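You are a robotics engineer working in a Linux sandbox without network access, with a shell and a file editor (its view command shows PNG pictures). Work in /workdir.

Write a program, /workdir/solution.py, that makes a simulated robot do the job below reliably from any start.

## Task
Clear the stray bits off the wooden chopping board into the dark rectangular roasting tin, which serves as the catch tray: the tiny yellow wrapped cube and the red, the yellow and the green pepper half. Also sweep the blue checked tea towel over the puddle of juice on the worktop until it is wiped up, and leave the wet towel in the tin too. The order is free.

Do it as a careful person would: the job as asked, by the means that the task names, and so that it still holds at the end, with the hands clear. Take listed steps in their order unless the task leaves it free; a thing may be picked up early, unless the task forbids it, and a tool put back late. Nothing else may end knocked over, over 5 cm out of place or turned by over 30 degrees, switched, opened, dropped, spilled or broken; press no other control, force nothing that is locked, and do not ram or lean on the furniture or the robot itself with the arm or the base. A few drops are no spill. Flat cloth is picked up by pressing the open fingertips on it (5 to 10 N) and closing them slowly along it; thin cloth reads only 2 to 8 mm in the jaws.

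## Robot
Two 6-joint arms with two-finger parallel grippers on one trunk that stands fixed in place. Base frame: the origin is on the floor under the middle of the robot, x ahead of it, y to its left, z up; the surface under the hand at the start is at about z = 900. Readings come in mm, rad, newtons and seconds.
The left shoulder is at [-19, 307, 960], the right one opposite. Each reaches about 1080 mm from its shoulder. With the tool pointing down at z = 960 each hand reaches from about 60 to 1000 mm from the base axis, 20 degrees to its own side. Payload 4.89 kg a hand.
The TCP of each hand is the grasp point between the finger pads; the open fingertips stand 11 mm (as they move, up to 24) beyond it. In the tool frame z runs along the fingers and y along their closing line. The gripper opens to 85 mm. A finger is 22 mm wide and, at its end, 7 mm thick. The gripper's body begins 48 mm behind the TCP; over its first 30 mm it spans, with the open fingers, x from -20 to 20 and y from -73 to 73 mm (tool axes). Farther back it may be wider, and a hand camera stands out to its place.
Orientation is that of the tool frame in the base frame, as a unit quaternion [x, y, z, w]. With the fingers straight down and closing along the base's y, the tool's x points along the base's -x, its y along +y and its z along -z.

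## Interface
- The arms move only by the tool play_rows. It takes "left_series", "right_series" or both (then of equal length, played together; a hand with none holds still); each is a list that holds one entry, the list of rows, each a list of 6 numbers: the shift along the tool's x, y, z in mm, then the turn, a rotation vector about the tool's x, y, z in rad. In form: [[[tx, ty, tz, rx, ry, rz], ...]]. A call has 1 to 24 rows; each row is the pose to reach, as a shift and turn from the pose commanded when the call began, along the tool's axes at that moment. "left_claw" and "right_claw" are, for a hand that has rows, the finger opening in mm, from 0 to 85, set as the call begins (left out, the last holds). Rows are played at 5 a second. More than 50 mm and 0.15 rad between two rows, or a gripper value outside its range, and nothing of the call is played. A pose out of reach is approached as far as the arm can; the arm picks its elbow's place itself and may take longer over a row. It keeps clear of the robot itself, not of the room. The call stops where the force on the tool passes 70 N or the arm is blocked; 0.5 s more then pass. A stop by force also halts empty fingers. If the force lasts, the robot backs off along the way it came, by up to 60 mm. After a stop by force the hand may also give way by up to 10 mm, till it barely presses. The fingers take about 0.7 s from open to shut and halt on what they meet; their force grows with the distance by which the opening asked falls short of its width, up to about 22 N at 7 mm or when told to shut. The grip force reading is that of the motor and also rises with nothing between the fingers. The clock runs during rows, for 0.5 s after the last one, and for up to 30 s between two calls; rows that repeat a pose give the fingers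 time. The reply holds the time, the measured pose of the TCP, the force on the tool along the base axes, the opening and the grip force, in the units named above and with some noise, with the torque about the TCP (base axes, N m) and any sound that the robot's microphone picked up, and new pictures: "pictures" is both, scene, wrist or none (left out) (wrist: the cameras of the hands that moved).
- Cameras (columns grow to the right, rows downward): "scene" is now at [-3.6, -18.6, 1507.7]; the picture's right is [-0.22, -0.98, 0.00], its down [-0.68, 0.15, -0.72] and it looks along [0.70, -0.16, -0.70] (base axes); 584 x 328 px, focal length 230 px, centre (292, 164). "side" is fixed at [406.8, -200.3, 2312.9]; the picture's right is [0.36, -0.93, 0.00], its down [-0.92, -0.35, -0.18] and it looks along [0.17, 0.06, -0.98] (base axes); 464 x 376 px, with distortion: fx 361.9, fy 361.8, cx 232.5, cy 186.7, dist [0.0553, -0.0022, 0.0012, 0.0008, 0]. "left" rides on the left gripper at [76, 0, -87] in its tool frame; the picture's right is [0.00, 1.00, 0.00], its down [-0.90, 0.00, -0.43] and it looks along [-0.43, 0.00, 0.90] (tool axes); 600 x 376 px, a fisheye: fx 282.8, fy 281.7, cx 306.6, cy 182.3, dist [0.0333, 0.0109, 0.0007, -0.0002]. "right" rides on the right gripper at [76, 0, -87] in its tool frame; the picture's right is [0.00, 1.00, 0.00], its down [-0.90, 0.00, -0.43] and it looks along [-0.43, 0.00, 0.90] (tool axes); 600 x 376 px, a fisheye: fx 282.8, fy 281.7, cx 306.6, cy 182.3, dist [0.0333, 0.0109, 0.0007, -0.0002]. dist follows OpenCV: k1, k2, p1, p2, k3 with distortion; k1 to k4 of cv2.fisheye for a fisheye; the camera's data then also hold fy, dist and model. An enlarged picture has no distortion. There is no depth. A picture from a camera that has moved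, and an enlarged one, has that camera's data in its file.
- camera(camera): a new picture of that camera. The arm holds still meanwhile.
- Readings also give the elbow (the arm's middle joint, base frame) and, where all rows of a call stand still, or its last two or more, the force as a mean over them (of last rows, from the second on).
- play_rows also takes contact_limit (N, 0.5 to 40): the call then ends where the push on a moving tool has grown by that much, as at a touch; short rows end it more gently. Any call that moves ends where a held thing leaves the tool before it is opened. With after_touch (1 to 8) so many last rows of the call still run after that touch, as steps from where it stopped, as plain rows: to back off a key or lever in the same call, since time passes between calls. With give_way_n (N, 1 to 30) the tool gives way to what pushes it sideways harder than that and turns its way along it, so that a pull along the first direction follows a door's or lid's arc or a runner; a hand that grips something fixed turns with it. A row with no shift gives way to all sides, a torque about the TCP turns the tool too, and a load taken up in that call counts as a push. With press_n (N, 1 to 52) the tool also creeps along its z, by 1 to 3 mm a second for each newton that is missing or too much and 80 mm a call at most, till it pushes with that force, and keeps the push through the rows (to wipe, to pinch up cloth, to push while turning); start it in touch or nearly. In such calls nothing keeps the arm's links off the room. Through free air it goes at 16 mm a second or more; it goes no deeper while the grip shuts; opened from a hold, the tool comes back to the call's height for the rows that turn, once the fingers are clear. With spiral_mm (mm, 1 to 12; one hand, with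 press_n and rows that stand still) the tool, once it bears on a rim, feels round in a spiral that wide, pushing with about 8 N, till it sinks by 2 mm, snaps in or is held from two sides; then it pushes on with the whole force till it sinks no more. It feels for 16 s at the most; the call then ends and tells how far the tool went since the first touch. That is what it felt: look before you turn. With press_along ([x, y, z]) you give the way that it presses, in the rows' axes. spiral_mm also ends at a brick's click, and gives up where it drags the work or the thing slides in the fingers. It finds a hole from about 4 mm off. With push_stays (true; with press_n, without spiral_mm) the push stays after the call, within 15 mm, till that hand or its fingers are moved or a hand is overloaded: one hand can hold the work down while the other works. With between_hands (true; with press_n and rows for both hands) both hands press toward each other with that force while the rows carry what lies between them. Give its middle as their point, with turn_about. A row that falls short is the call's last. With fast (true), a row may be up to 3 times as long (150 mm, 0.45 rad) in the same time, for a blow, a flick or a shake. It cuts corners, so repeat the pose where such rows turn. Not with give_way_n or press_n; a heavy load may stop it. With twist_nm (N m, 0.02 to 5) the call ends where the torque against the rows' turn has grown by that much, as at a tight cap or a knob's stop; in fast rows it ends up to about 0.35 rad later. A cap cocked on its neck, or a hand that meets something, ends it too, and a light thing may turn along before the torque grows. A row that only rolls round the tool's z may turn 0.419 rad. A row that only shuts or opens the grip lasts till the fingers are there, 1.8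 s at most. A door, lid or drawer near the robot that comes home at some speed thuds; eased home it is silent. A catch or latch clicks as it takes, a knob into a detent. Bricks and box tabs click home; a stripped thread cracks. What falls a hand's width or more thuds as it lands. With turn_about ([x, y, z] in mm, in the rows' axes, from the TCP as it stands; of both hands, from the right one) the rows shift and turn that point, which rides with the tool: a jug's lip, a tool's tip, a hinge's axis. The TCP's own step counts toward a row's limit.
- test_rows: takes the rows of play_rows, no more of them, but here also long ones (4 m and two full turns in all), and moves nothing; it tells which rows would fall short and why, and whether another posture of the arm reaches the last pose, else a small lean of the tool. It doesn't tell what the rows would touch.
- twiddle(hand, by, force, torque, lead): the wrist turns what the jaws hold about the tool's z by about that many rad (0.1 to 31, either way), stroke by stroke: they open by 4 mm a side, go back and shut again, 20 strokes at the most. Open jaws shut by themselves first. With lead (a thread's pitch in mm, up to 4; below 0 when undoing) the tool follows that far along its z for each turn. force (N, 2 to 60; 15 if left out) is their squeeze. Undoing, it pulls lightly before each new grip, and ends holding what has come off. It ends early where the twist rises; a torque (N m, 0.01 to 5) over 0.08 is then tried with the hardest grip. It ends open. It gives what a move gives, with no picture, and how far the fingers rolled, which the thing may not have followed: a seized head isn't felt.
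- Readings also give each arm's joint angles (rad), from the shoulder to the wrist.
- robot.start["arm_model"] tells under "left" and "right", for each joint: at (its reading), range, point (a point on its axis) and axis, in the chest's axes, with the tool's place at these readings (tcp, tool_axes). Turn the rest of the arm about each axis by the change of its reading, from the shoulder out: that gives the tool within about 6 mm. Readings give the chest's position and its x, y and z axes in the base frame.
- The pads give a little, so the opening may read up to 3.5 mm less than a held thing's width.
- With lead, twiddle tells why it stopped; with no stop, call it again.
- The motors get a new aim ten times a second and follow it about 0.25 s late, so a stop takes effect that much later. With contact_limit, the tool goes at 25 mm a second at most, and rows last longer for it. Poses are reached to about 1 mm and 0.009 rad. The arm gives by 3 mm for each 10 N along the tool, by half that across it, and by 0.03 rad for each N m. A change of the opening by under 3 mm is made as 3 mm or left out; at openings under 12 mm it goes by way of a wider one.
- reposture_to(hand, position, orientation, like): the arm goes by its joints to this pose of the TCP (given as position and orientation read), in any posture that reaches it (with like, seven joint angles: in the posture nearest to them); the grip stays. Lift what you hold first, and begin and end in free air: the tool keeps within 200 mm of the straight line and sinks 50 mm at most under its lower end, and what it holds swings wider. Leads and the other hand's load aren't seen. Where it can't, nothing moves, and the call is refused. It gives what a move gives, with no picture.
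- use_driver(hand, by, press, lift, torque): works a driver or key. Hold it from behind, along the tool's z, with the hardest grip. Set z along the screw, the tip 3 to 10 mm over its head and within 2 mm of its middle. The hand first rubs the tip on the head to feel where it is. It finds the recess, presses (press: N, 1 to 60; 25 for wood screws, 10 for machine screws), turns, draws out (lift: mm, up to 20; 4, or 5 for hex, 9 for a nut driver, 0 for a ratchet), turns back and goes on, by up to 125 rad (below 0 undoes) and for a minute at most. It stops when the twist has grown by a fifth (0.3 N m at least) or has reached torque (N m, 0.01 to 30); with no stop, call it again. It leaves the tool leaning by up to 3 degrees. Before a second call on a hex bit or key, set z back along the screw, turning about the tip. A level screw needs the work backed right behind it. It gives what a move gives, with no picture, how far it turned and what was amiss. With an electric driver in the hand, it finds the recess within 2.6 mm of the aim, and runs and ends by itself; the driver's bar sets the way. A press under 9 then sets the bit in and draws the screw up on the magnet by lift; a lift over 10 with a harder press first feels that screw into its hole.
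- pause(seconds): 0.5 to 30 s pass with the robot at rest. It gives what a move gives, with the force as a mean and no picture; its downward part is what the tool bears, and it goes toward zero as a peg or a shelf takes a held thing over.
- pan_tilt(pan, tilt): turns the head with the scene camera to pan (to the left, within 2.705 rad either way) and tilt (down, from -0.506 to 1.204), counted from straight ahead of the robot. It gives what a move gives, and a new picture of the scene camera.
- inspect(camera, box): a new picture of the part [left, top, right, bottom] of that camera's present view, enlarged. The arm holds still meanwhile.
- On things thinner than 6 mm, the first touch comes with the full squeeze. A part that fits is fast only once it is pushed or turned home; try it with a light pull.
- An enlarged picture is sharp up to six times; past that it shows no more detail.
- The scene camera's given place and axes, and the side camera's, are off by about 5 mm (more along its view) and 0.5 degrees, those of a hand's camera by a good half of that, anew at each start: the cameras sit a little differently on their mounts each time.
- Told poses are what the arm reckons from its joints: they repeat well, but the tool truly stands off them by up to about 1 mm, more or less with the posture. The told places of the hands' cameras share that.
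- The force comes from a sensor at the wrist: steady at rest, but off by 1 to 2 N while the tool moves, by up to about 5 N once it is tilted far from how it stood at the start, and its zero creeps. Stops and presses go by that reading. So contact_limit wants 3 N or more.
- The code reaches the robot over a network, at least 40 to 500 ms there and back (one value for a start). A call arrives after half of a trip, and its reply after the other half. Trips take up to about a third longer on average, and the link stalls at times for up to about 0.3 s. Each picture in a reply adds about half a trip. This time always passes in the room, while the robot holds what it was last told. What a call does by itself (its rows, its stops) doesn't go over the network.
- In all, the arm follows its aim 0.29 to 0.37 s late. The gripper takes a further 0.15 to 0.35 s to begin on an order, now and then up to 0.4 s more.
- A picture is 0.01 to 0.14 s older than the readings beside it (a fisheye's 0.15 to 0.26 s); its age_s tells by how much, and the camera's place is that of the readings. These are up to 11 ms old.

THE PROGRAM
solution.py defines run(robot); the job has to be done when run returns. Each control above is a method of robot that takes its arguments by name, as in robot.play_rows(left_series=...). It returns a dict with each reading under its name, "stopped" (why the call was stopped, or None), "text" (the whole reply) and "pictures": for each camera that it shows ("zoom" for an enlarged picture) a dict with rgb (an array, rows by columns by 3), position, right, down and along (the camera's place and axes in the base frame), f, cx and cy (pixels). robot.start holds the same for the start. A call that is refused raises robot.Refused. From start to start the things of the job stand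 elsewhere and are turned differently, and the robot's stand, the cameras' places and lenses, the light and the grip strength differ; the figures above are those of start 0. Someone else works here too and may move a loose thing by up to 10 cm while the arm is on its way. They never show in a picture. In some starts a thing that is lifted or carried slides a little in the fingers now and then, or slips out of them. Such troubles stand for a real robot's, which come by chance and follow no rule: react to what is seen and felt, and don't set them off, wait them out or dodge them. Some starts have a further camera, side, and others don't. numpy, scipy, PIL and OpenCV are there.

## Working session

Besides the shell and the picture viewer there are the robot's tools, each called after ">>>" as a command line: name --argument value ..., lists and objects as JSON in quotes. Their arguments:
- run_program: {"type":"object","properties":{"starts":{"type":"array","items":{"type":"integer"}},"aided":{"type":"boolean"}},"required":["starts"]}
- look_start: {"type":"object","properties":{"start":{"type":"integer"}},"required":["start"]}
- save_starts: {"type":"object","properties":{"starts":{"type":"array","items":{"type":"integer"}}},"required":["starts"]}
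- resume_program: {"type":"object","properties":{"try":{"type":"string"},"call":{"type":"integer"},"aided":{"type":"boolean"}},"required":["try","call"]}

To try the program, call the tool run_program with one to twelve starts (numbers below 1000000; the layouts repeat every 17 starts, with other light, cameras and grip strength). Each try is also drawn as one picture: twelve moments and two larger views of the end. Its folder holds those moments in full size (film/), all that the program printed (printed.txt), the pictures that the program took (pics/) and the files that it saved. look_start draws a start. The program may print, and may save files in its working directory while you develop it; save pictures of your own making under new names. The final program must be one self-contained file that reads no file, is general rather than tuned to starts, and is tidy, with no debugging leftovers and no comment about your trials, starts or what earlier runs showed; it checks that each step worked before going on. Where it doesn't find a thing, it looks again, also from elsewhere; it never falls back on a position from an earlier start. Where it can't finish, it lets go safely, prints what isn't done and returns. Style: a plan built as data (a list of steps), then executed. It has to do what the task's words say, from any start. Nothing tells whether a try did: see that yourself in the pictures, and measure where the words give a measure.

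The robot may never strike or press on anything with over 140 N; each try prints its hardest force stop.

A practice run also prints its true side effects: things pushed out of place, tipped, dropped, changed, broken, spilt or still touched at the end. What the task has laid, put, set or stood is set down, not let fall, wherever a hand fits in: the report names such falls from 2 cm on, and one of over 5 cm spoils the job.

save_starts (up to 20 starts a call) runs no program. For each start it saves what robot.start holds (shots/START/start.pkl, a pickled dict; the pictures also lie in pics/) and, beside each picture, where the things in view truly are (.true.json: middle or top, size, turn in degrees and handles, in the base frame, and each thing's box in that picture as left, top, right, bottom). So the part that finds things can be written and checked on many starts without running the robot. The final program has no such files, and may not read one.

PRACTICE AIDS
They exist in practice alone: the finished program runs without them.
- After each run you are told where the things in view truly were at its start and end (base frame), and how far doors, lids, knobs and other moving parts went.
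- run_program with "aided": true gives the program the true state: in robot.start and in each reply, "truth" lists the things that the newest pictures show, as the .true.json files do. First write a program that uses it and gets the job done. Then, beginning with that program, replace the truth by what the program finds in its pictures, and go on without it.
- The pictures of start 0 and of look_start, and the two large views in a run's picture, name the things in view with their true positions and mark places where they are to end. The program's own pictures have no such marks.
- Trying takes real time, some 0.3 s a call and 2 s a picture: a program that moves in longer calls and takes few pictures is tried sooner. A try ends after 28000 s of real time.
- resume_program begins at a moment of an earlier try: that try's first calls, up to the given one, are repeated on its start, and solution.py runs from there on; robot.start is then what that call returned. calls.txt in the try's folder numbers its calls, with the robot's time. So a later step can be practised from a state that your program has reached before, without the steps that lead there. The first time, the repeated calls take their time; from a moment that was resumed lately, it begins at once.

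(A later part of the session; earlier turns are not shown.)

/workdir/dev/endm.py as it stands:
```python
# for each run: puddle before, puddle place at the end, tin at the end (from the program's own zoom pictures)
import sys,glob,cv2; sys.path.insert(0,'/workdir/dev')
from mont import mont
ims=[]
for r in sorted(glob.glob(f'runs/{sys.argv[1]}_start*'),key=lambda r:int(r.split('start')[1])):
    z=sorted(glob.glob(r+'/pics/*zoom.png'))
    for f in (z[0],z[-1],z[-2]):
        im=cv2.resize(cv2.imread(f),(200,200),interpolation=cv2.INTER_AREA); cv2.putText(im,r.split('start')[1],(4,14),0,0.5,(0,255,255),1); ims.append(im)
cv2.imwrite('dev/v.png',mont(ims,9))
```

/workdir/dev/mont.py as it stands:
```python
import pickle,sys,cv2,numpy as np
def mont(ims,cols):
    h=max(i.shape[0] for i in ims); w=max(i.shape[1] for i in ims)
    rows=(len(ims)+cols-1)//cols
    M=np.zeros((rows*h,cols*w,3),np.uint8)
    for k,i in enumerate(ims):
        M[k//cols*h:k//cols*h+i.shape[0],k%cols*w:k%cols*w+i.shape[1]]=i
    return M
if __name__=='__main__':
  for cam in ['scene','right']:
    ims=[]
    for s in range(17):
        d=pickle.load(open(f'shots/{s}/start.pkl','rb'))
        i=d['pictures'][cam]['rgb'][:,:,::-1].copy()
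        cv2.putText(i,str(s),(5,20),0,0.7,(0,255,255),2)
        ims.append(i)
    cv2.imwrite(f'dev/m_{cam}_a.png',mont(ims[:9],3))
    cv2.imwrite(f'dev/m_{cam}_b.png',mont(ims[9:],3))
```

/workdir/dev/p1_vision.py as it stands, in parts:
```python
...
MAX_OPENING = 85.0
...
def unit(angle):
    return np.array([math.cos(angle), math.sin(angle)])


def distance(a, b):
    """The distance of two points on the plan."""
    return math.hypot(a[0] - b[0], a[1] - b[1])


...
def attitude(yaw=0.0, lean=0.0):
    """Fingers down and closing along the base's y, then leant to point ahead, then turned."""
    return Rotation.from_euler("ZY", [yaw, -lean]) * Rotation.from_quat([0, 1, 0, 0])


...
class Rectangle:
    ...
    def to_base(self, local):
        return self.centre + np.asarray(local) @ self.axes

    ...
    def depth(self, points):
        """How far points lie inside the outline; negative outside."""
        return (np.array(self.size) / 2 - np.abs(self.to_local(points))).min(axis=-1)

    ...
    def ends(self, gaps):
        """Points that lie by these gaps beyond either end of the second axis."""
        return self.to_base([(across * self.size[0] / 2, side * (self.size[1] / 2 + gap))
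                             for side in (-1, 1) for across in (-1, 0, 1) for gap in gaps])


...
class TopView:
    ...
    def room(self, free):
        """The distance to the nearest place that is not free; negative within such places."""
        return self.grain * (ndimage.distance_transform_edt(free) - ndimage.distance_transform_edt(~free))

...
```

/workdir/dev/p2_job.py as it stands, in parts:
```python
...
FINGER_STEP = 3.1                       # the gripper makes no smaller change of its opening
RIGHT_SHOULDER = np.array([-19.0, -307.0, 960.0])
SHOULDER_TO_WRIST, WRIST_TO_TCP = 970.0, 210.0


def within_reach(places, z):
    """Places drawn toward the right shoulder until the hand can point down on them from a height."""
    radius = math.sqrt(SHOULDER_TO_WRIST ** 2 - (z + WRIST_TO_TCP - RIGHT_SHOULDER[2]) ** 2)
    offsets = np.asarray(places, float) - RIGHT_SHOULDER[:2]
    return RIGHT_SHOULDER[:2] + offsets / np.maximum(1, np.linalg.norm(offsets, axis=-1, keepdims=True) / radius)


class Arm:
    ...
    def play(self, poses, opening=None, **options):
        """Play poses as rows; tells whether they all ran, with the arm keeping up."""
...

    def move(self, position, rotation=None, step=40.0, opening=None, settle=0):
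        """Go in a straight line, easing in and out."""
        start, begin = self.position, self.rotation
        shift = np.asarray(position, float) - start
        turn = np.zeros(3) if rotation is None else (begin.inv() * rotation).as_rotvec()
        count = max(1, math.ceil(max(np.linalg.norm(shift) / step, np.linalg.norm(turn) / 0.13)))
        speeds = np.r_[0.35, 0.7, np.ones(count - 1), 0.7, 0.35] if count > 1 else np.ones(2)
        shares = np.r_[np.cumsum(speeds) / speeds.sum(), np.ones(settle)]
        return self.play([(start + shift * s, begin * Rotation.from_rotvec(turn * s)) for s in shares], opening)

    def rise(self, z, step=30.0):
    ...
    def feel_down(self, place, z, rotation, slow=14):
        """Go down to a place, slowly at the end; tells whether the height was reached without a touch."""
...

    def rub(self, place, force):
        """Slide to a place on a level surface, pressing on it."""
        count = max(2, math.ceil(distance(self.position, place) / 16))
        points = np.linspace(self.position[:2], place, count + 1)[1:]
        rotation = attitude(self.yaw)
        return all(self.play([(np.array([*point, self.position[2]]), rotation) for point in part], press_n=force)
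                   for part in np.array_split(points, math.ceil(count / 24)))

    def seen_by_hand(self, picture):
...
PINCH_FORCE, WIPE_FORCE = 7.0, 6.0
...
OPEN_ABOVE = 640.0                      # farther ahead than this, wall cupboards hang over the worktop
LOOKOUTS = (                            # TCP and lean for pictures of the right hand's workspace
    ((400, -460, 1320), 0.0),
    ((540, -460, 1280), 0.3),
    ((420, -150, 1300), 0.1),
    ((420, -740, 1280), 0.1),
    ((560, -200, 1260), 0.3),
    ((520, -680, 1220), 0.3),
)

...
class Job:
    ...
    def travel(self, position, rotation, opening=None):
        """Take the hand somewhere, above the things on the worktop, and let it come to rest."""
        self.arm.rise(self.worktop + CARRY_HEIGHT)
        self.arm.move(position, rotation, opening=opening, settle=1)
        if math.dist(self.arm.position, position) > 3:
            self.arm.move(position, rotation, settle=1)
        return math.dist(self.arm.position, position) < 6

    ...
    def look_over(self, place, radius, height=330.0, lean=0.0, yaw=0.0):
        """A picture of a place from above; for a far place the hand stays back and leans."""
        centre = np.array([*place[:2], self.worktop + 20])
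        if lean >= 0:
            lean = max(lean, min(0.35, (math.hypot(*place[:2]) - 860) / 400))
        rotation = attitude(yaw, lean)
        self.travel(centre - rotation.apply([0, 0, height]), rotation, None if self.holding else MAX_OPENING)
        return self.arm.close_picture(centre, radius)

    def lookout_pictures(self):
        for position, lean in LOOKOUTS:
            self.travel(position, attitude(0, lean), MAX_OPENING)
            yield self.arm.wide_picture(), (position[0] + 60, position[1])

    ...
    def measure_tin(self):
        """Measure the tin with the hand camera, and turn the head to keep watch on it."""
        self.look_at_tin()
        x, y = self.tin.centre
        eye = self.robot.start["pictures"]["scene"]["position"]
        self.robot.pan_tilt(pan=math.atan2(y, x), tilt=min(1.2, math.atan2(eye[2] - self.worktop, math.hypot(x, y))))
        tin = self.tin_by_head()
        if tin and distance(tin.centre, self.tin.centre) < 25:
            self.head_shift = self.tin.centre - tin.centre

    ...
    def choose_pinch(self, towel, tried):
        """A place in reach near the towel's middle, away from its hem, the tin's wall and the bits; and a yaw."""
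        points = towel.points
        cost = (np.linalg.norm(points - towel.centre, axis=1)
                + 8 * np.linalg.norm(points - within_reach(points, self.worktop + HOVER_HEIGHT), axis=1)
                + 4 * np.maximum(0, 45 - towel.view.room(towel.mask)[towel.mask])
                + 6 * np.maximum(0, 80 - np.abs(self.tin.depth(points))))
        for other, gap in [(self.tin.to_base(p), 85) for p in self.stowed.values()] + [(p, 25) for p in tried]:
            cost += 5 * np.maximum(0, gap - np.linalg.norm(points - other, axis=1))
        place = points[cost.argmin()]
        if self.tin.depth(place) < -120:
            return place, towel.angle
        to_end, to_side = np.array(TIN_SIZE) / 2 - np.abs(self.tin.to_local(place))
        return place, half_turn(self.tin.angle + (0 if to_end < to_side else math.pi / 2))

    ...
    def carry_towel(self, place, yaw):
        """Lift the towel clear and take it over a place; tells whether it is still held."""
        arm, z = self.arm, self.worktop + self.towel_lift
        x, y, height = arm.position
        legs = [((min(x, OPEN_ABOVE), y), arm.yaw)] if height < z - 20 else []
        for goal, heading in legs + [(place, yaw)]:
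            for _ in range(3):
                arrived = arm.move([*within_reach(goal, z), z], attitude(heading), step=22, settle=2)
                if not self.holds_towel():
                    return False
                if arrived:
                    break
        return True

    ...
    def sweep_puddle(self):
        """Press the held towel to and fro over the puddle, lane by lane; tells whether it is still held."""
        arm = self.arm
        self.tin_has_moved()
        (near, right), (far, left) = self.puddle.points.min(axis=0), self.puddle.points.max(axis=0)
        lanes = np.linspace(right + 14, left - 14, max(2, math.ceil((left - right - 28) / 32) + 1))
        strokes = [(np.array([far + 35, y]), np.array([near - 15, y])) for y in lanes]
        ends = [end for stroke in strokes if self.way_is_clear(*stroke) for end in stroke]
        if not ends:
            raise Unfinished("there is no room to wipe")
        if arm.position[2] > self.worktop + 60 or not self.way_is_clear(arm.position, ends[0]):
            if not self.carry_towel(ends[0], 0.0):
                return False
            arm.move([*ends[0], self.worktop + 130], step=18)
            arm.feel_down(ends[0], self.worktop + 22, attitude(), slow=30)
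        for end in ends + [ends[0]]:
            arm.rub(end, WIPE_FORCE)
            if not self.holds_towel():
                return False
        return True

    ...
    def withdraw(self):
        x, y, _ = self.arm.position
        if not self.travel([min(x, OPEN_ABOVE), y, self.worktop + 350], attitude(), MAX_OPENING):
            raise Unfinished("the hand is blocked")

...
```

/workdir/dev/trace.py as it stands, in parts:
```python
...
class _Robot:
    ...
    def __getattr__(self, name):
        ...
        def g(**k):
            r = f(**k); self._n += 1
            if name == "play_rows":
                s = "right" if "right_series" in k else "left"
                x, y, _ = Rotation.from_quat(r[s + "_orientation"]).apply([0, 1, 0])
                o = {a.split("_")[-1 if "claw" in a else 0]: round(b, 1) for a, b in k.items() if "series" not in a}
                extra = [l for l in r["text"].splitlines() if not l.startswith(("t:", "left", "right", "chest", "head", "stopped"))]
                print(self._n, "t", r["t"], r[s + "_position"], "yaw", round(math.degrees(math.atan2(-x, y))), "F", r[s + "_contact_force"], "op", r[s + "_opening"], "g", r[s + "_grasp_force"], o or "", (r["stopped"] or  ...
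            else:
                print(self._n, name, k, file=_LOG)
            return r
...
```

View /workdir/dev/v.png

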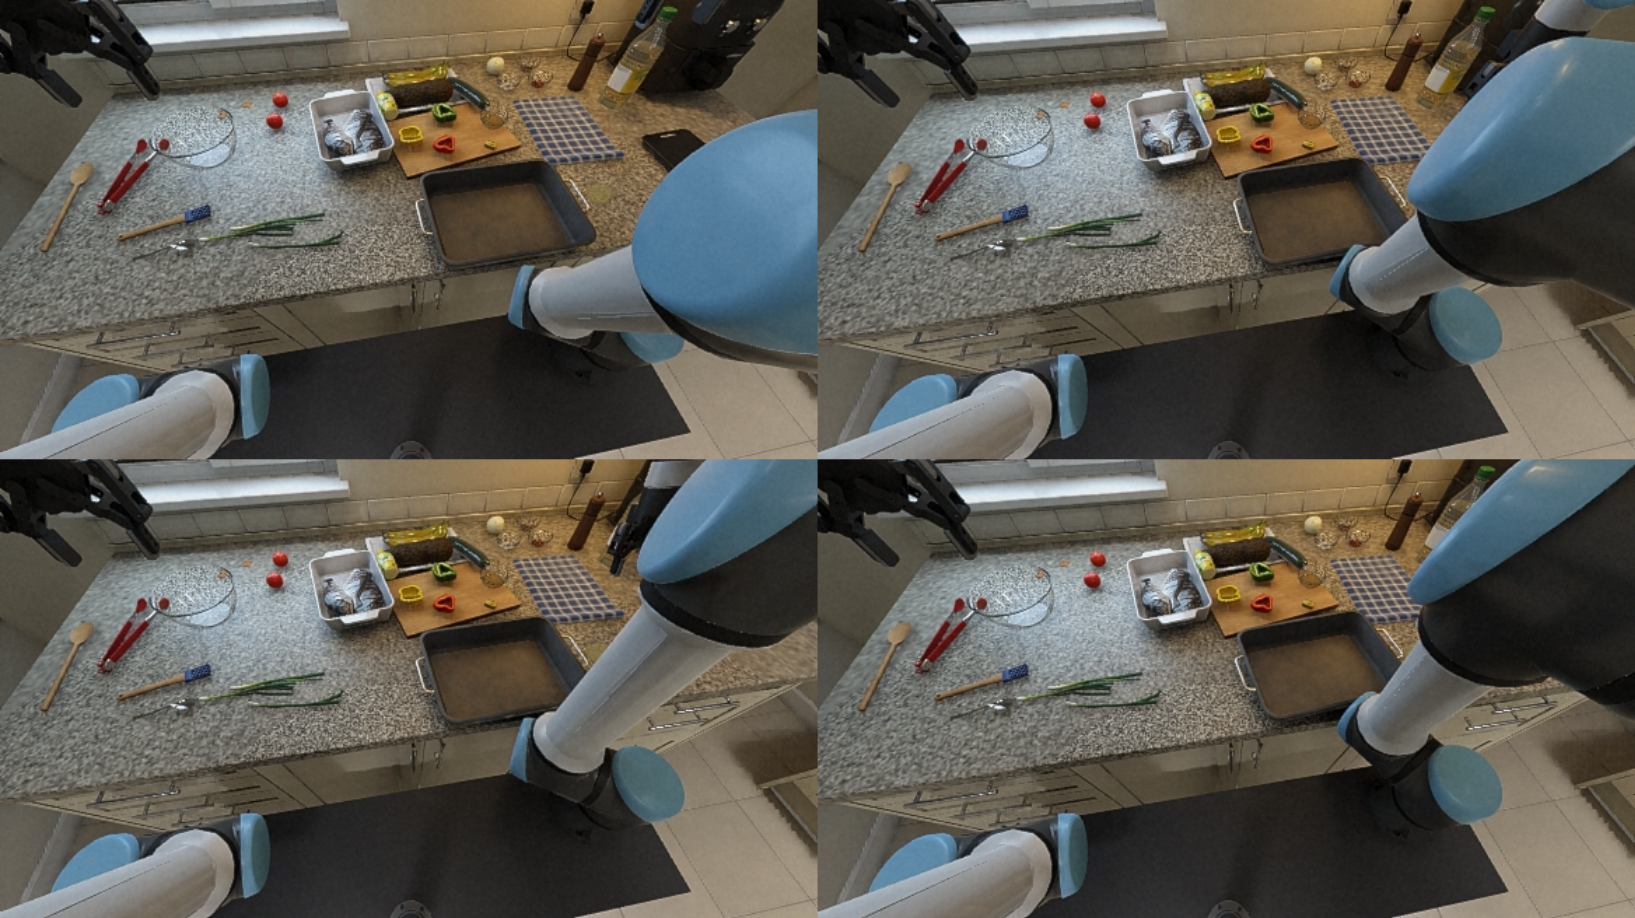

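```bash
cd /workdir && cp dev/p2_job.py dev/p2_v016.py && python - <<'EOF'
p='dev/p2_job.py'; s=open(p).read()
def rep(a,b):
    global s
    assert s.count(a)==1,(s.count(a),a); s=s.replace(a,b)
rep('''RIGHT_SHOULDER = np.array([-19.0, -307.0, 960.0])
SHOULDER_TO_WRIST, WRIST_TO_TCP = 970.0, 210.0


def within_reach(places, z):
    """Places drawn toward the right shoulder until the hand can point down on them from a height."""
    radius = math.sqrt(SHOULDER_TO_WRIST ** 2 - (z + WRIST_TO_TCP - RIGHT_SHOULDER[2]) ** 2)
    offsets = np.asarray(places, float) - RIGHT_SHOULDER[:2]
    return RIGHT_SHOULDER[:2] + offsets / np.maximum(1, np.linalg.norm(offsets, axis=-1, keepdims=True) / radius)
''','''PIVOT, SHOULDER_Z = np.array([60.0, -420.0]), 960.0     # the right arm swings about this place
ARM_LENGTH, HAND_LENGTH = 800.0, 242.0
WRIST_AHEAD, WRIST_ASIDE = 100.0, 134.0                 # from the forearm's end, and from the arm's plane
HOUSING_LENGTH, HOUSING_RADIUS = 200.0, 50.0            # the shoulder's housing juts out to the arm's left
MOST_TILT = 0.55


def within_reach(places, z):
    """Places drawn toward the pivot until the hand can point down on them from a height."""
    radius = math.hypot(math.sqrt(ARM_LENGTH ** 2 - (z + HAND_LENGTH - SHOULDER_Z) ** 2) + WRIST_AHEAD, WRIST_ASIDE)
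    offsets = np.asarray(places, float) - PIVOT
    return PIVOT + offsets / np.maximum(1, np.linalg.norm(offsets, axis=-1, keepdims=True) / radius)


def housing_limit(tin):
    """The way the shoulder's housing points when the arm has swung as far to the right as the tin allows."""
    for angle in np.arange(math.pi / 2, 0, -0.01):
        cap = Rectangle(PIVOT, angle, ()).to_base([(HOUSING_LENGTH, k * HOUSING_RADIUS) for k in (-1, 0, 1)])
        if tin.depth(cap).max() > -8:
            return unit(angle)
    return unit(0)


def overswing(places, tin):
    """How far the wrist over these places would be beyond where the shoulder still clears the tin."""
    return WRIST_ASIDE - (np.asarray(places)[..., :2] - PIVOT) @ housing_limit(tin)


def sparing(tin, point, rotation, lever=HAND_LENGTH):
    """An attitude tilted, about a point this far from the wrist, just so that the shoulder clears the tin."""
    if tin is None:
        return rotation
    x, y = housing_limit(tin)
    needed = min(MOST_TILT, math.asin(np.clip(overswing(point, tin) / lever, -1, 1)))
    present = math.asin(rotation.apply([0, 0, -1]) @ [x, y, 0])
    return Rotation.from_rotvec(max(0, needed - present) * np.array([-y, x, 0])) * rotation
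''')
rep('''    def move(self, position, rotation=None, step=40.0, opening=None, settle=0):
        """Go in a straight line, easing in and out."""
        start, begin = self.position, self.rotation
        shift = np.asarray(position, float) - start
        turn = np.zeros(3) if rotation is None else (begin.inv() * rotation).as_rotvec()
        count = max(1, math.ceil(max(np.linalg.norm(shift) / step, np.linalg.norm(turn) / 0.13)))
        speeds = np.r_[0.35, 0.7, np.ones(count - 1), 0.7, 0.35] if count > 1 else np.ones(2)
        shares = np.r_[np.cumsum(speeds) / speeds.sum(), np.ones(settle)]
        return self.play([(start + shift * s, begin * Rotation.from_rotvec(turn * s)) for s in shares], opening)
''','''    def move(self, position, rotation=None, step=40.0, opening=None, settle=0, **options):
        """Go in a straight line, easing in and out."""
        start, begin = self.position, self.rotation
        shift = np.asarray(position, float) - start
        turn = np.zeros(3) if rotation is None else (begin.inv() * rotation).as_rotvec()
        count = max(1, math.ceil(max(np.linalg.norm(shift) / step, np.linalg.norm(turn) / 0.13)))
        speeds = np.r_[0.35, 0.7, np.ones(count - 1), 0.7, 0.35] if count > 1 else np.ones(2)
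        shares = np.r_[np.cumsum(speeds) / speeds.sum(), np.ones(settle)]
        poses = [(start + shift * share, begin * Rotation.from_rotvec(turn * share)) for share in shares]
        return self.play(poses, opening, **options)
''')
rep('''    def rub(self, place, force):
        """Slide to a place on a level surface, pressing on it."""
        count = max(2, math.ceil(distance(self.position, place) / 16))
        points = np.linspace(self.position[:2], place, count + 1)[1:]
        rotation = attitude(self.yaw)
        return all(self.play([(np.array([*point, self.position[2]]), rotation) for point in part], press_n=force)
                   for part in np.array_split(points, math.ceil(count / 24)))
''','''    def rub(self, place, rotation, force):
        """Slide to a place on a level surface, pressing on it."""
        return self.move([*place, self.position[2]], rotation, step=16, press_n=force)
''')
rep('''    ((420, -740, 1280), 0.1),
''','''    ((540, -720, 1280), 0.0),
''')
rep('''    ((520, -680, 1220), 0.3),
''','''    ((620, -660, 1220), 0.2),
''')
rep('''        rotation = attitude(yaw, lean)
        self.travel(centre''','''        rotation = sparing(self.tin, centre, attitude(yaw, lean), height + HAND_LENGTH)
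        self.travel(centre''')
rep('''            self.travel(position, attitude(0, lean), MAX_OPENING)
''','''            self.travel(position, sparing(self.tin, position, attitude(0, lean)), MAX_OPENING)
''')
rep("distance(tin.centre, self.tin.centre) < 25:","distance(tin.centre, self.tin.centre) < 45:")
rep('''                + 4 * np.maximum(0, 45 - towel.view.room(towel.mask)[towel.mask])
''','''                + 2 * np.maximum(0, overswing(points, self.tin))
                + 4 * np.maximum(0, 45 - towel.view.room(towel.mask)[towel.mask])
''')
rep('''        for goal, heading in legs + [(place, yaw)]:
            for _ in range(3):
                arrived = arm.move([*within_reach(goal, z), z], attitude(heading), step=22, settle=2)
''','''        for goal, heading in legs + [(place, yaw)]:
            position = [*within_reach(goal, z), z]
            for _ in range(3):
                arrived = arm.move(position, sparing(self.tin, position, attitude(heading)), step=22, settle=2)
''')
rep('''            arm.feel_down(ends[0], self.worktop + 22, attitude(), slow=30)
        for end in ends + [ends[0]]:
            arm.rub(end, WIPE_FORCE)
''','''            arm.feel_down(ends[0], self.worktop + 22, arm.rotation, slow=30)
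        upright = attitude(arm.yaw)
        for end in ends + [ends[0]]:
            arm.rub(end, sparing(self.tin, end, upright), WIPE_FORCE)
''')
rep('''        x, y, _ = self.arm.position
        if not self.travel([min(x, OPEN_ABOVE), y, self.worktop + 350], attitude(), MAX_OPENING):
''','''        if not self.travel(REST, attitude(), MAX_OPENING):
''')
rep('''LOOKOUTS = (                            # TCP and lean for pictures of the right hand's workspace
    ((400, -460, 1320), 0.0),
''','''REST = (400, -460, 1320)
LOOKOUTS = (                            # TCP and lean for pictures of the right hand's workspace
    (REST, 0.0),
''')
open(p,'w').write(s)
t=open('dev/trace.py').read()
if 'q1' not in t:
    t=t.replace('''"F", r[s + "_contact_force"]''','''"q1", r[s + "_joint angles"][0], "F", r[s + "_contact_force"]''')
    open('dev/trace.py','w').write(t)
EOF
cat dev/p1_vision.py dev/p2_job.py > dev/cur.py && awk 'length>120' dev/cur.py; cd dev && python - <<'EOF'
import cur as S, numpy as np, math
def q1(p,R):
    W=np.array(p[:2])-242*R.apply([0,0,1])[:2]-S.PIVOT
    return math.atan2(W[1],W[0])-math.asin(134/np.linalg.norm(W))
for c,a,pud in (((390,-250),90,(410,-650)),((369,-293),91,(410,-600)),((363,-290),90,(410,-600)),((374,-229),94,(410,-650)),((413,-293),87,(460,-750)),((436,-349),90,(460,-750))):
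    tin=S.Rectangle(np.array(c,float),math.radians(a),S.TIN_SIZE)
    n=S.housing_limit(tin); print(c,'limit',round(math.atan2(n[1],n[0])-math.pi/2,2))
    for d in ((65,-30),(-50,-30),(-50,24)):
        p=np.array(pud)+d; R=S.sparing(tin,p,S.attitude()); print('   ',p,'tilt',round(math.acos(-R.apply([0,0,1])[2]),2),'q1',round(q1(p,R),2))
    for h,l,y in ((230, 0, 0), (200, 0, -1.1), (200, -0.35, 0), (260, 0.2, 1.1)):
        ce=np.array([*pud,920.]); R=S.sparing(tin,ce,S.attitude(y,l),h+242); p=ce-R.apply([0,0,h]); print('      look',p.round(),round(q1(p,R),2),end='')
    print()
    for p,l in S.LOOKOUTS:
        R=S.sparing(tin,p,S.attitude(0,l)); print('   lo',round(math.acos(-R.apply([0,0,1])[2]),2),round(q1(p,R),2),end='')
    print()
EOF
```

```text
(390, -250) limit -0.9
    [ 475 -680] tilt 0.0 q1 -0.84
    [ 360 -680] tilt 0.25 q1 -0.9
    [ 360 -626] tilt 0.11 q1 -0.9
      look [ 411. -649. 1150.] -0.9      look [ 411. -649. 1120.] -0.9      look [ 479. -650. 1108.] -0.68      look [ 424. -666. 1179.] -0.9
   lo 0.0 -0.52   lo 0.3 -0.43   lo 0.1 0.36   lo 0.0 -0.8   lo 0.3 0.19   lo 0.2 -0.68
(369, -293) limit -0.7
    [ 475 -630] tilt 0.11 q1 -0.7
    [ 360 -630] tilt 0.43 q1 -0.7
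    [ 360 -576] tilt 0.25 q1 -0.7
      look [ 425. -583. 1149.] -0.7      look [ 423. -584. 1119.] -0.7      look [ 479. -600. 1108.] -0.6      look [ 434. -589. 1179.] -0.7
   lo 0.0 -0.52   lo 0.3 -0.43   lo 0.1 0.36   lo 0.23 -0.7   lo 0.3 0.19   lo 0.2 -0.68
(363, -290) limit -0.65
    [ 475 -630] tilt 0.21 q1 -0.65
    [ 360 -630] tilt 0.52 q1 -0.65
    [ 360 -576] tilt 0.32 q1 -0.65
      look [ 429. -575. 1148.] -0.65      look [ 428. -576. 1118.] -0.65      look [ 479. -600. 1108.] -0.6      look [ 438. -579. 1178.] -0.65
   lo 0.0 -0.52   lo 0.3 -0.43   lo 0.1 0.36   lo 0.35 -0.65   lo 0.3 0.19   lo 0.17 -0.65
(374, -229) limit -0.79
    [ 475 -680] tilt 0.09 q1 -0.79
    [ 360 -680] tilt 0.44 q1 -0.79
    [ 360 -626] tilt 0.28 q1 -0.79
      look [ 426. -634. 1149.] -0.79      look [ 425. -635. 1119.] -0.79      look [ 479. -650. 1108.] -0.68      look [ 439. -644. 1178.] -0.79
   lo 0.0 -0.52   lo 0.3 -0.43   lo 0.1 0.36   lo 0.02 -0.79   lo 0.3 0.19   lo 0.2 -0.68
(413, -293) limit -1.2
    [ 525 -780] tilt 0.0 q1 -0.89
    [ 410 -780] tilt 0.0 q1 -1.07
    [ 410 -726] tilt 0.0 q1 -1.01
      look [ 460. -750. 1150.] -0.95      look [ 460. -750. 1120.] -0.95      look [ 529. -750. 1108.] -0.75      look [ 437. -796. 1175.] -1.11
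   lo 0.0 -0.52   lo 0.3 -0.43   lo 0.1 0.36   lo 0.0 -0.8   lo 0.3 0.19   lo 0.2 -0.68
(436, -349) limit -1.57
    [ 525 -780] tilt 0.0 q1 -0.89
    [ 410 -780] tilt 0.0 q1 -1.07
    [ 410 -726] tilt 0.0 q1 -1.01
      look [ 460. -750. 1150.] -0.95      look [ 460. -750. 1120.] -0.95      look [ 529. -750. 1108.] -0.75      look [ 437. -796. 1175.] -1.11
   lo 0.0 -0.52   lo 0.3 -0.43   lo 0.1 0.36   lo 0.0 -0.8   lo 0.3 0.19   lo 0.2 -0.68
```

```bash
cd /workdir && python - <<'EOF'
p='dev/p2_job.py'; s=open(p).read()
a="        cap = Rectangle(PIVOT, angle, ()).to_base([(HOUSING_LENGTH, k * HOUSING_RADIUS) for k in (-1, 0, 1)])\n"
assert a in s
s=s.replace(a,"        cap = PIVOT + HOUSING_LENGTH * unit(angle) + np.outer([-1, 0, 1], HOUSING_RADIUS * unit(angle + math.pi / 2))\n")
open(p,'w').write(s)
EOF
cat dev/p1_vision.py dev/p2_job.py dev/trace.py > solution.py; awk 'length>120' dev/p2_job.py
```

```text
(no output)
```

>>> run_program --starts '[61,62,60,63]'

```text
start 61: the program ran to its end; ended at 346 s after 138 calls; force stops 0; side effects: none; picture: runs/019_start61/film.png
truly, at the start (base frame, mm): green pepper half middle [767.0, -245.0, 936.0], turned -148.0 degrees; roasting tin middle [369.0, -293.0, 932.0], turned -89.0 degrees; red pepper half middle [626.0, -223.0, 934.0], turned -46.0 degrees; yellow pepper half middle [681.0, -129.0, 933.0], turned -90.0 degrees; stock cube middle [620.0, -358.0, 923.0], turned -131.0 degrees; tea towel middle [690.0, -632.0, 903.0], its own corners [[853.0, -752.0, 901.0], [851.0, -747.0, 903.0], [844.0, -748.0, 904.0], [839.0, -748.0, 906.0]], 26% lying open; spring onion middle [380.0, 198.0, 904.0], turned -90.0 degrees; spring onion middle [452.0, 247.0, 904.0], turned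 -90.0 degrees; spring onion middle [425.0, 314.0, 905.0], turned -90.0 degrees
truly, at the end (base frame, mm): green pepper half middle [318.0, -212.0, 922.0], turned -170.0 degrees; roasting tin middle [369.0, -293.0, 932.0], turned -89.0 degrees; red pepper half middle [318.0, -379.0, 920.0], turned -111.0 degrees; yellow pepper half middle [408.0, -208.0, 919.0], turned -87.0 degrees; stock cube middle [410.0, -382.0, 909.0], turned -179.0 degrees; tea towel middle [360.0, -294.0, 937.0], its own corners [[387.0, -220.0, 905.0], [385.0, -242.0, 922.0], [383.0, -250.0, 917.0], [403.0, -234.0, 937.0]], 11% lying open; spring onion middle [425.0, 314.0, 905.0], turned -90.0 degrees; spring onion middle [452.0, 247.0, 904.0], turned -90.0 degrees; spring onion middle [380.0, 198.0, 904.0], turned -90.0 degrees; teaspoon middle [410.0, 500.0, 907.0], turned -82.0 degrees
truly, parts that move: kitchen scale tare button slides from 0 (shut) to 2 (open) mm: -0 at the start, -0 to -0 on the way, -0 at the end; right middle cupboard door turns from 0 (shut) to 108 (open) degrees: 0 at the start, 0 to 0 on the way, 0 at the end; top pan unit pan drawer slides from 0 (shut) to 475 (open) mm: 0 at the start, 0 to 0 on the way, 0 at the end
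The job is done.

start 62: the program ran to its end; ended at 371 s after 137 calls; force stops 0; side effects: none; picture: runs/019_start62/film.png
truly, at the start (base frame, mm): green pepper half middle [767.0, -295.0, 936.0], turned -148.0 degrees; roasting tin middle [374.0, -229.0, 932.0], turned -86.0 degrees; red pepper half middle [640.0, -333.0, 934.0], turned -10.0 degrees; yellow pepper half middle [681.0, -179.0, 933.0], turned -90.0 degrees; stock cube middle [630.0, -410.0, 923.0], turned -90.0 degrees; tea towel middle [690.0, -682.0, 903.0], its own corners [[853.0, -802.0, 901.0], [851.0, -797.0, 903.0], [844.0, -798.0, 904.0], [840.0, -797.0, 906.0]], 26% lying open; spring onion middle [380.0, 148.0, 904.0], turned -90.0 degrees; spring onion middle [452.0, 197.0, 904.0], turned -90.0 degrees; spring onion middle [425.0, 264.0, 905.0], turned -90.0 degrees; oil bowl middle [717.0, -444.0, 937.0], turned -90.0 degrees; sea bream middle [712.0, -52.0, 920.0]; sea bream middle [725.0, 40.0, 919.0]; chopping board middle [698.0, -300.0, 909.0], turned -78.0 degrees; baking dish middle [745.0, -4.0, 931.0], turned -82.0 degrees
truly, at the end (base frame, mm): green pepper half middle [322.0, -152.0, 922.0], turned -164.0 degrees; roasting tin middle [374.0, -229.0, 932.0], turned -86.0 degrees; red pepper half middle [338.0, -328.0, 920.0], turned 72.0 degrees; yellow pepper half middle [406.0, -143.0, 919.0], turned -85.0 degrees; stock cube middle [421.0, -319.0, 909.0], turned 0.0 degrees; tea towel middle [368.0, -231.0, 935.0], its own corners [[385.0, -154.0, 905.0], [399.0, -136.0, 911.0], [399.0, -149.0, 910.0], [399.0, -144.0, 913.0]], 12% lying open; spring onion middle [425.0, 264.0, 905.0], turned -90.0 degrees; teaspoon middle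 [410.0, 450.0, 907.0], turned -82.0 degrees; spring onion middle [452.0, 197.0, 904.0], turned -90.0 degrees; spring onion middle [380.0, 148.0, 904.0], turned -90.0 degrees; pastry brush middle [490.0, 470.0, 906.0], turned -75.0 degrees
truly, parts that move: kitchen scale tare button slides from 0 (shut) to 2 (open) mm: -0 at the start, -0 to -0 on the way, -0 at the end; right middle cupboard door turns from 0 (shut) to 108 (open) degrees: 0 at the start, 0 to 0 on the way, 0 at the end; top pan unit pan drawer slides from 0 (shut) to 475 (open) mm: 0 at the start, 0 to 0 on the way, 0 at the end
The job is done.

start 60: the program ran to its end; ended at 379 s after 156 calls; force stops 0; side effects: none; picture: runs/019_start60/film.png
truly, at the start (base frame, mm): green pepper half middle [767.0, -295.0, 936.0], turned -148.0 degrees; roasting tin middle [390.0, -250.0, 932.0], turned -90.0 degrees; red pepper half middle [609.0, -315.0, 934.0], turned -171.0 degrees; yellow pepper half middle [681.0, -179.0, 933.0], turned -90.0 degrees; stock cube middle [677.0, -244.0, 923.0], turned -1.0 degrees; tea towel middle [690.0, -682.0, 903.0], its own corners [[853.0, -802.0, 901.0], [851.0, -797.0, 903.0], [844.0, -798.0, 904.0], [840.0, -797.0, 906.0]], 26% lying open; spring onion middle [380.0, 148.0, 904.0], turned -90.0 degrees; oil bowl middle [717.0, -444.0, 937.0], turned -90.0 degrees; spring onion middle [452.0, 197.0, 904.0], turned -90.0 degrees; chopping board middle [698.0, -300.0, 909.0], turned -78.0 degrees; spring onion middle [425.0, 264.0, 905.0], turned -90.0 degrees
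truly, at the end (base frame, mm): green pepper half middle [340.0, -165.0, 922.0], turned -171.0 degrees; roasting tin middle [390.0, -250.0, 932.0], turned -90.0 degrees; red pepper half middle [336.0, -339.0, 920.0], turned -171.0 degrees; yellow pepper half middle [432.0, -168.0, 919.0], turned -88.0 degrees; stock cube middle [429.0, -339.0, 909.0], turned 90.0 degrees; tea towel middle [384.0, -255.0, 935.0], its own corners [[424.0, -177.0, 911.0], [454.0, -165.0, 937.0], [453.0, -174.0, 940.0], [448.0, -165.0, 944.0]], 11% lying open; spring onion middle [425.0, 264.0, 905.0], turned -90.0 degrees; teaspoon middle [410.0, 450.0, 907.0], turned -82.0 degrees; spring onion middle [452.0, 197.0, 904.0], turned -90.0 degrees; spring onion middle [380.0, 148.0, 904.0], turned -90.0 degrees; pastry brush middle [490.0, 470.0, 906.0], turned -75.0 degrees
truly, parts that move: kitchen scale tare button slides from 0 (shut) to 2 (open) mm: -0 at the start, -0 to -0 on the way, -0 at the end; right middle cupboard door turns from 0 (shut) to 108 (open) degrees: 0 at the start, 0 to 0 on the way, 0 at the end; top pan unit pan drawer slides from 0 (shut) to 475 (open) mm: 0 at the start, 0 to 0 on the way, 0 at the end
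The job is done.

start 63: the program ran to its end; ended at 341 s after 138 calls; force stops 0; side effects: none; picture: runs/019_start63/film.png
truly, at the start (base frame, mm): green pepper half middle [767.0, -295.0, 936.0], turned -148.0 degrees; roasting tin middle [390.0, -250.0, 932.0], turned -90.0 degrees; red pepper half middle [614.0, -265.0, 934.0], turned -90.0 degrees; yellow pepper half middle [703.0, -186.0, 933.0], turned -88.0 degrees; stock cube middle [669.0, -339.0, 923.0], turned -27.0 degrees; tea towel middle [690.0, -682.0, 903.0], its own corners [[853.0, -802.0, 901.0], [851.0, -797.0, 903.0], [844.0, -798.0, 904.0], [839.0, -798.0, 906.0]], 26% lying open; spring onion middle [380.0, 148.0, 904.0], turned -90.0 degrees; spring onion middle [452.0, 197.0, 904.0], turned -90.0 degrees; spring onion middle [425.0, 264.0, 905.0], turned -90.0 degrees; oil bowl middle [717.0, -444.0, 937.0], turned -90.0 degrees; chopping board middle [698.0, -300.0, 909.0], turned -78.0 degrees; sea bream middle [725.0, 40.0, 919.0]; sea bream middle [712.0, -52.0, 920.0]
truly, at the end (base frame, mm): green pepper half middle [341.0, -169.0, 922.0], turned -172.0 degrees; roasting tin middle [390.0, -250.0, 932.0], turned -90.0 degrees; red pepper half middle [334.0, -338.0, 920.0], turned -114.0 degrees; yellow pepper half middle [434.0, -169.0, 919.0], turned -89.0 degrees; stock cube middle [431.0, -345.0, 909.0], turned -4.0 degrees; tea towel middle [387.0, -249.0, 933.0], its own corners [[427.0, -199.0, 905.0], [421.0, -195.0, 906.0], [423.0, -198.0, 907.0], [446.0, -168.0, 929.0]], 12% lying open; spring onion middle [425.0, 264.0, 905.0], turned -90.0 degrees; teaspoon middle [410.0, 450.0, 907.0], turned -82.0 degrees; spring onion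 middle [452.0, 197.0, 904.0], turned -90.0 degrees; spring onion middle [380.0, 148.0, 904.0], turned -90.0 degrees; pastry brush middle [490.0, 470.0, 906.0], turned -75.0 degrees
truly, parts that move: kitchen scale tare button slides from 0 (shut) to 2 (open) mm: -0 at the start, -0 to -0 on the way, -0 at the end; right middle cupboard door turns from 0 (shut) to 108 (open) degrees: 0 at the start, 0 to 0 on the way, 0 at the end; top pan unit pan drawer slides from 0 (shut) to 475 (open) mm: 0 at the start, 0 to 0 on the way, 0 at the end
The job is done.
```

```bash
cd /workdir; for s in 60 61 62 63; do echo "== $s $(grep calibrate\ - runs/019_start$s/trace.txt) | $(grep juice_left runs/019_start$s/trace.txt | tr -d '\n') | minq1 $(grep -o 'q1 -[0-9.]*' runs/019_start$s/trace.txt | sort -k2 -n | head -1)"; done; sed -n '/== wipe/,$p' runs/019_start61/trace.txt | grep -v '(pk' | cut -c1-170 | sed -n '14,60p'; grep -n "pick ->\|set_down ->\|^==" runs/019_start60/trace.txt; python dev/endm.py 019
```

```text
== 60    # calibrate -> [[-1.0036, 1.1322, 1.1275, -0.0013, -0.0048, -0.003], 900.08]  |    # juice_left -> 0.00    # juice_left -> 0.00  | minq1 q1 -0.845
== 61    # calibrate -> [[-0.1755, 1.2407, -1.0843, -0.0024, 0.0005, 0.0032], 900.03]  |    # juice_left -> 0.00    # juice_left -> 0.00  | minq1 q1 -0.658
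== 62    # calibrate -> [[0.5305, -3.9267, 1.4431, -0.0002, -0.0015, -0.0031], 899.98]  |    # juice_left -> 0.00    # juice_left -> 0.00  | minq1 q1 -0.763
== 63    # calibrate -> [[-0.1761, 2.643, 0.8908, -0.0024, 0.0016, -0.0005], 900.74]  |    # juice_left -> 0.00    # juice_left -> 0.00  | minq1 q1 -0.843
110 t 261.7 [686.0, -629.9, 918.0] yaw -2 q1 -0.527 F [-1.5, -0.3, 6.8] op 74.0 g 3.3 {'press': 7.0, 'claw': 72.7}  
111 t 264.4 [686.0, -629.8, 921.6] yaw -3 q1 -0.527 F [0.0, -0.8, 6.4] op 60.4 g 1.5 {'press': 7.0, 'claw': 60.3}  
112 t 267.0 [685.8, -629.9, 924.3] yaw -3 q1 -0.529 F [0.8, -0.7, 7.7] op 48.4 g 1.4 {'press': 7.0, 'claw': 48.0}  
113 t 269.5 [686.1, -630.2, 926.5] yaw -3 q1 -0.529 F [1.1, 0.0, 6.6] op 30.4 g 2.7 {'press': 7.0, 'claw': 32.0}  
114 t 272.8 [686.2, -630.8, 927.1] yaw -3 q1 -0.527 F [0.1, -1.7, 6.8] op 17.6 g 5.2 {'press': 7.0, 'claw': 16.0}  
115 t 274.8 [686.0, -631.3, 927.2] yaw -2 q1 -0.527 F [-0.5, -1.3, 7.1] op 14.4 g 23.7 {'press': 7.0, 'claw': 0.0}  
116 camera {'camera': 'scene'}
   # find_tin -> Rect([366.0, -305.0], 91) 
117 t 280.4 [476.7, -627.5, 929.9] yaw -2 q1 -0.648 F [0.7, -0.4, 2.3] op 14.0 g 21.4 {'press': 6.0}  
118 t 283.6 [362.0, -627.9, 934.9] yaw 1 q1 -0.644 F [-0.5, -0.1, 1.1] op 9.2 g 20.4 {'press': 6.0}  
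119 t 286.9 [473.6, -606.3, 930.5] yaw -2 q1 -0.658 F [-4.5, -1.3, 11.2] op 9.2 g 21.4 {'press': 6.0}  
120 t 290.1 [361.8, -600.8, 933.4] yaw 0 q1 -0.649 F [-0.4, -0.8, 0.5] op 6.0 g 13.5 {'press': 6.0}  
121 t 293.4 [475.4, -577.3, 930.2] yaw -2 q1 -0.651 F [-3.6, -1.9, 8.3] op 6.0 g 13.3 {'press': 6.0}  
122 t 296.7 [361.0, -574.7, 931.3] yaw -1 q1 -0.654 F [0.0, 0.2, 2.2] op 6.0 g 13.2 {'press': 6.0}  
123 t 300.0 [475.9, -630.4, 929.7] yaw -2 q1 -0.649 F [-3.4, 0.8, 7.2] op 6.0 g 13.2 {'press': 6.0}  
124 t 304.8 [475.0, -632.1, 1216.6] yaw -1 q1 -0.656 F [-1.2, -0.5, -1.4] op 6.0 g 13.3   
125 t 310.3 [364.3, -296.9, 1220.5] yaw 0 q1 -0.04 F [-0.2, -0.3, -1.0] op 6.0 g 13.3   
126 inspect {'camera': 'right', 'box': [72, 67, 195, 210]}
   # juice_left -> 0.00 
== lay the towel in the tin
127 t 315.6 [364.2, -297.4, 1220.1] yaw 91 q1 -0.038 F [-0.1, -0.7, -1.3] op 5.2 g 25.3   
128 camera {'camera': 'scene'}
   # find_tin -> Rect([366.0, -304.0], 91) 
129 t 320.5 [363.0, -298.0, 1030.3] yaw 92 q1 -0.038 F [-0.2, -0.1, 0.4] op 5.2 g 24.9   
130 t 325.7 [363.6, -297.8, 950.6] yaw 92 q1 -0.037 F [0.1, -0.7, 1.9] op 5.2 g 24.4 {'contact': 4} stopped in row 11 (right hand): TOUCH 
131 t 328.1 [363.5, -297.8, 950.1] yaw 92 q1 -0.037 F [-0.4, -0.1, -0.3] op 60.0 g 0.0 {'claw': 60.0}  
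132 t 330.6 [363.3, -297.7, 1020.7] yaw 92 q1 -0.037 F [-0.6, -0.3, -0.6] op 60.0 g 0.1   
133 t 333.0 [363.2, -297.5, 1119.5] yaw 92 q1 -0.035 F [-0.7, -0.7, 0.1] op 60.0 g 0.1   
134 t 337.4 [364.2, -298.1, 1250.1] yaw 0 q1 -0.042 F [-0.3, 0.1, -0.1] op 85.2 g 0.0 {'claw': 85.0}  
135 inspect {'camera': 'right', 'box': [141, 0, 470, 251]}
   # find_tin -> Rect([364.0, -297.0], 92) 
   # find_towel -> Patch([350.0, -291.0], a22248) 
   # towel_is_in_tin -> True 
== see that the worktop is dry
136 t 342.0 [427.4, -574.8, 1147.6] yaw 0 q1 -0.654 F [-0.5, 0.1, -0.1] op 85.2 g 0.1 {'claw': 85.0}  
137 inspect {'camera': 'right', 'box': [203, 10, 419, 224]}
   # juice_left -> 0.00 
== withdraw the hand
138 t 345.6 [401.5, -459.1, 1320.0] yaw 0 q1 -0.51 F [0.3, -0.9, -0.4] op 85.2 g 0.0 {'claw': 85.0}  
1:== move the left hand aside
3:== find the things
16:== calibrate the hand camera
31:== measure the tin
39:== find the bits on the board
45:== put the yellow cube in the tin
65:   # pick -> 25.92 
72:   # set_down -> True 
78:== put the red pepper half in the tin
98:   # pick -> 25.52 
105:   # set_down -> True 
111:== put the yellow pepper half in the tin
135:   # pick -> None 
159:   # pick -> 24.12 
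166:   # set_down -> True 
172:== put the green pepper half in the tin
191:   # pick -> 22.72 
198:   # set_down -> True 
204:== see that the board is clear
210:== see that all the bits lie in the tin
216:== wipe up the puddle
249:== lay the towel in the tin
264:== see that the worktop is dry
269:== withdraw the hand
```

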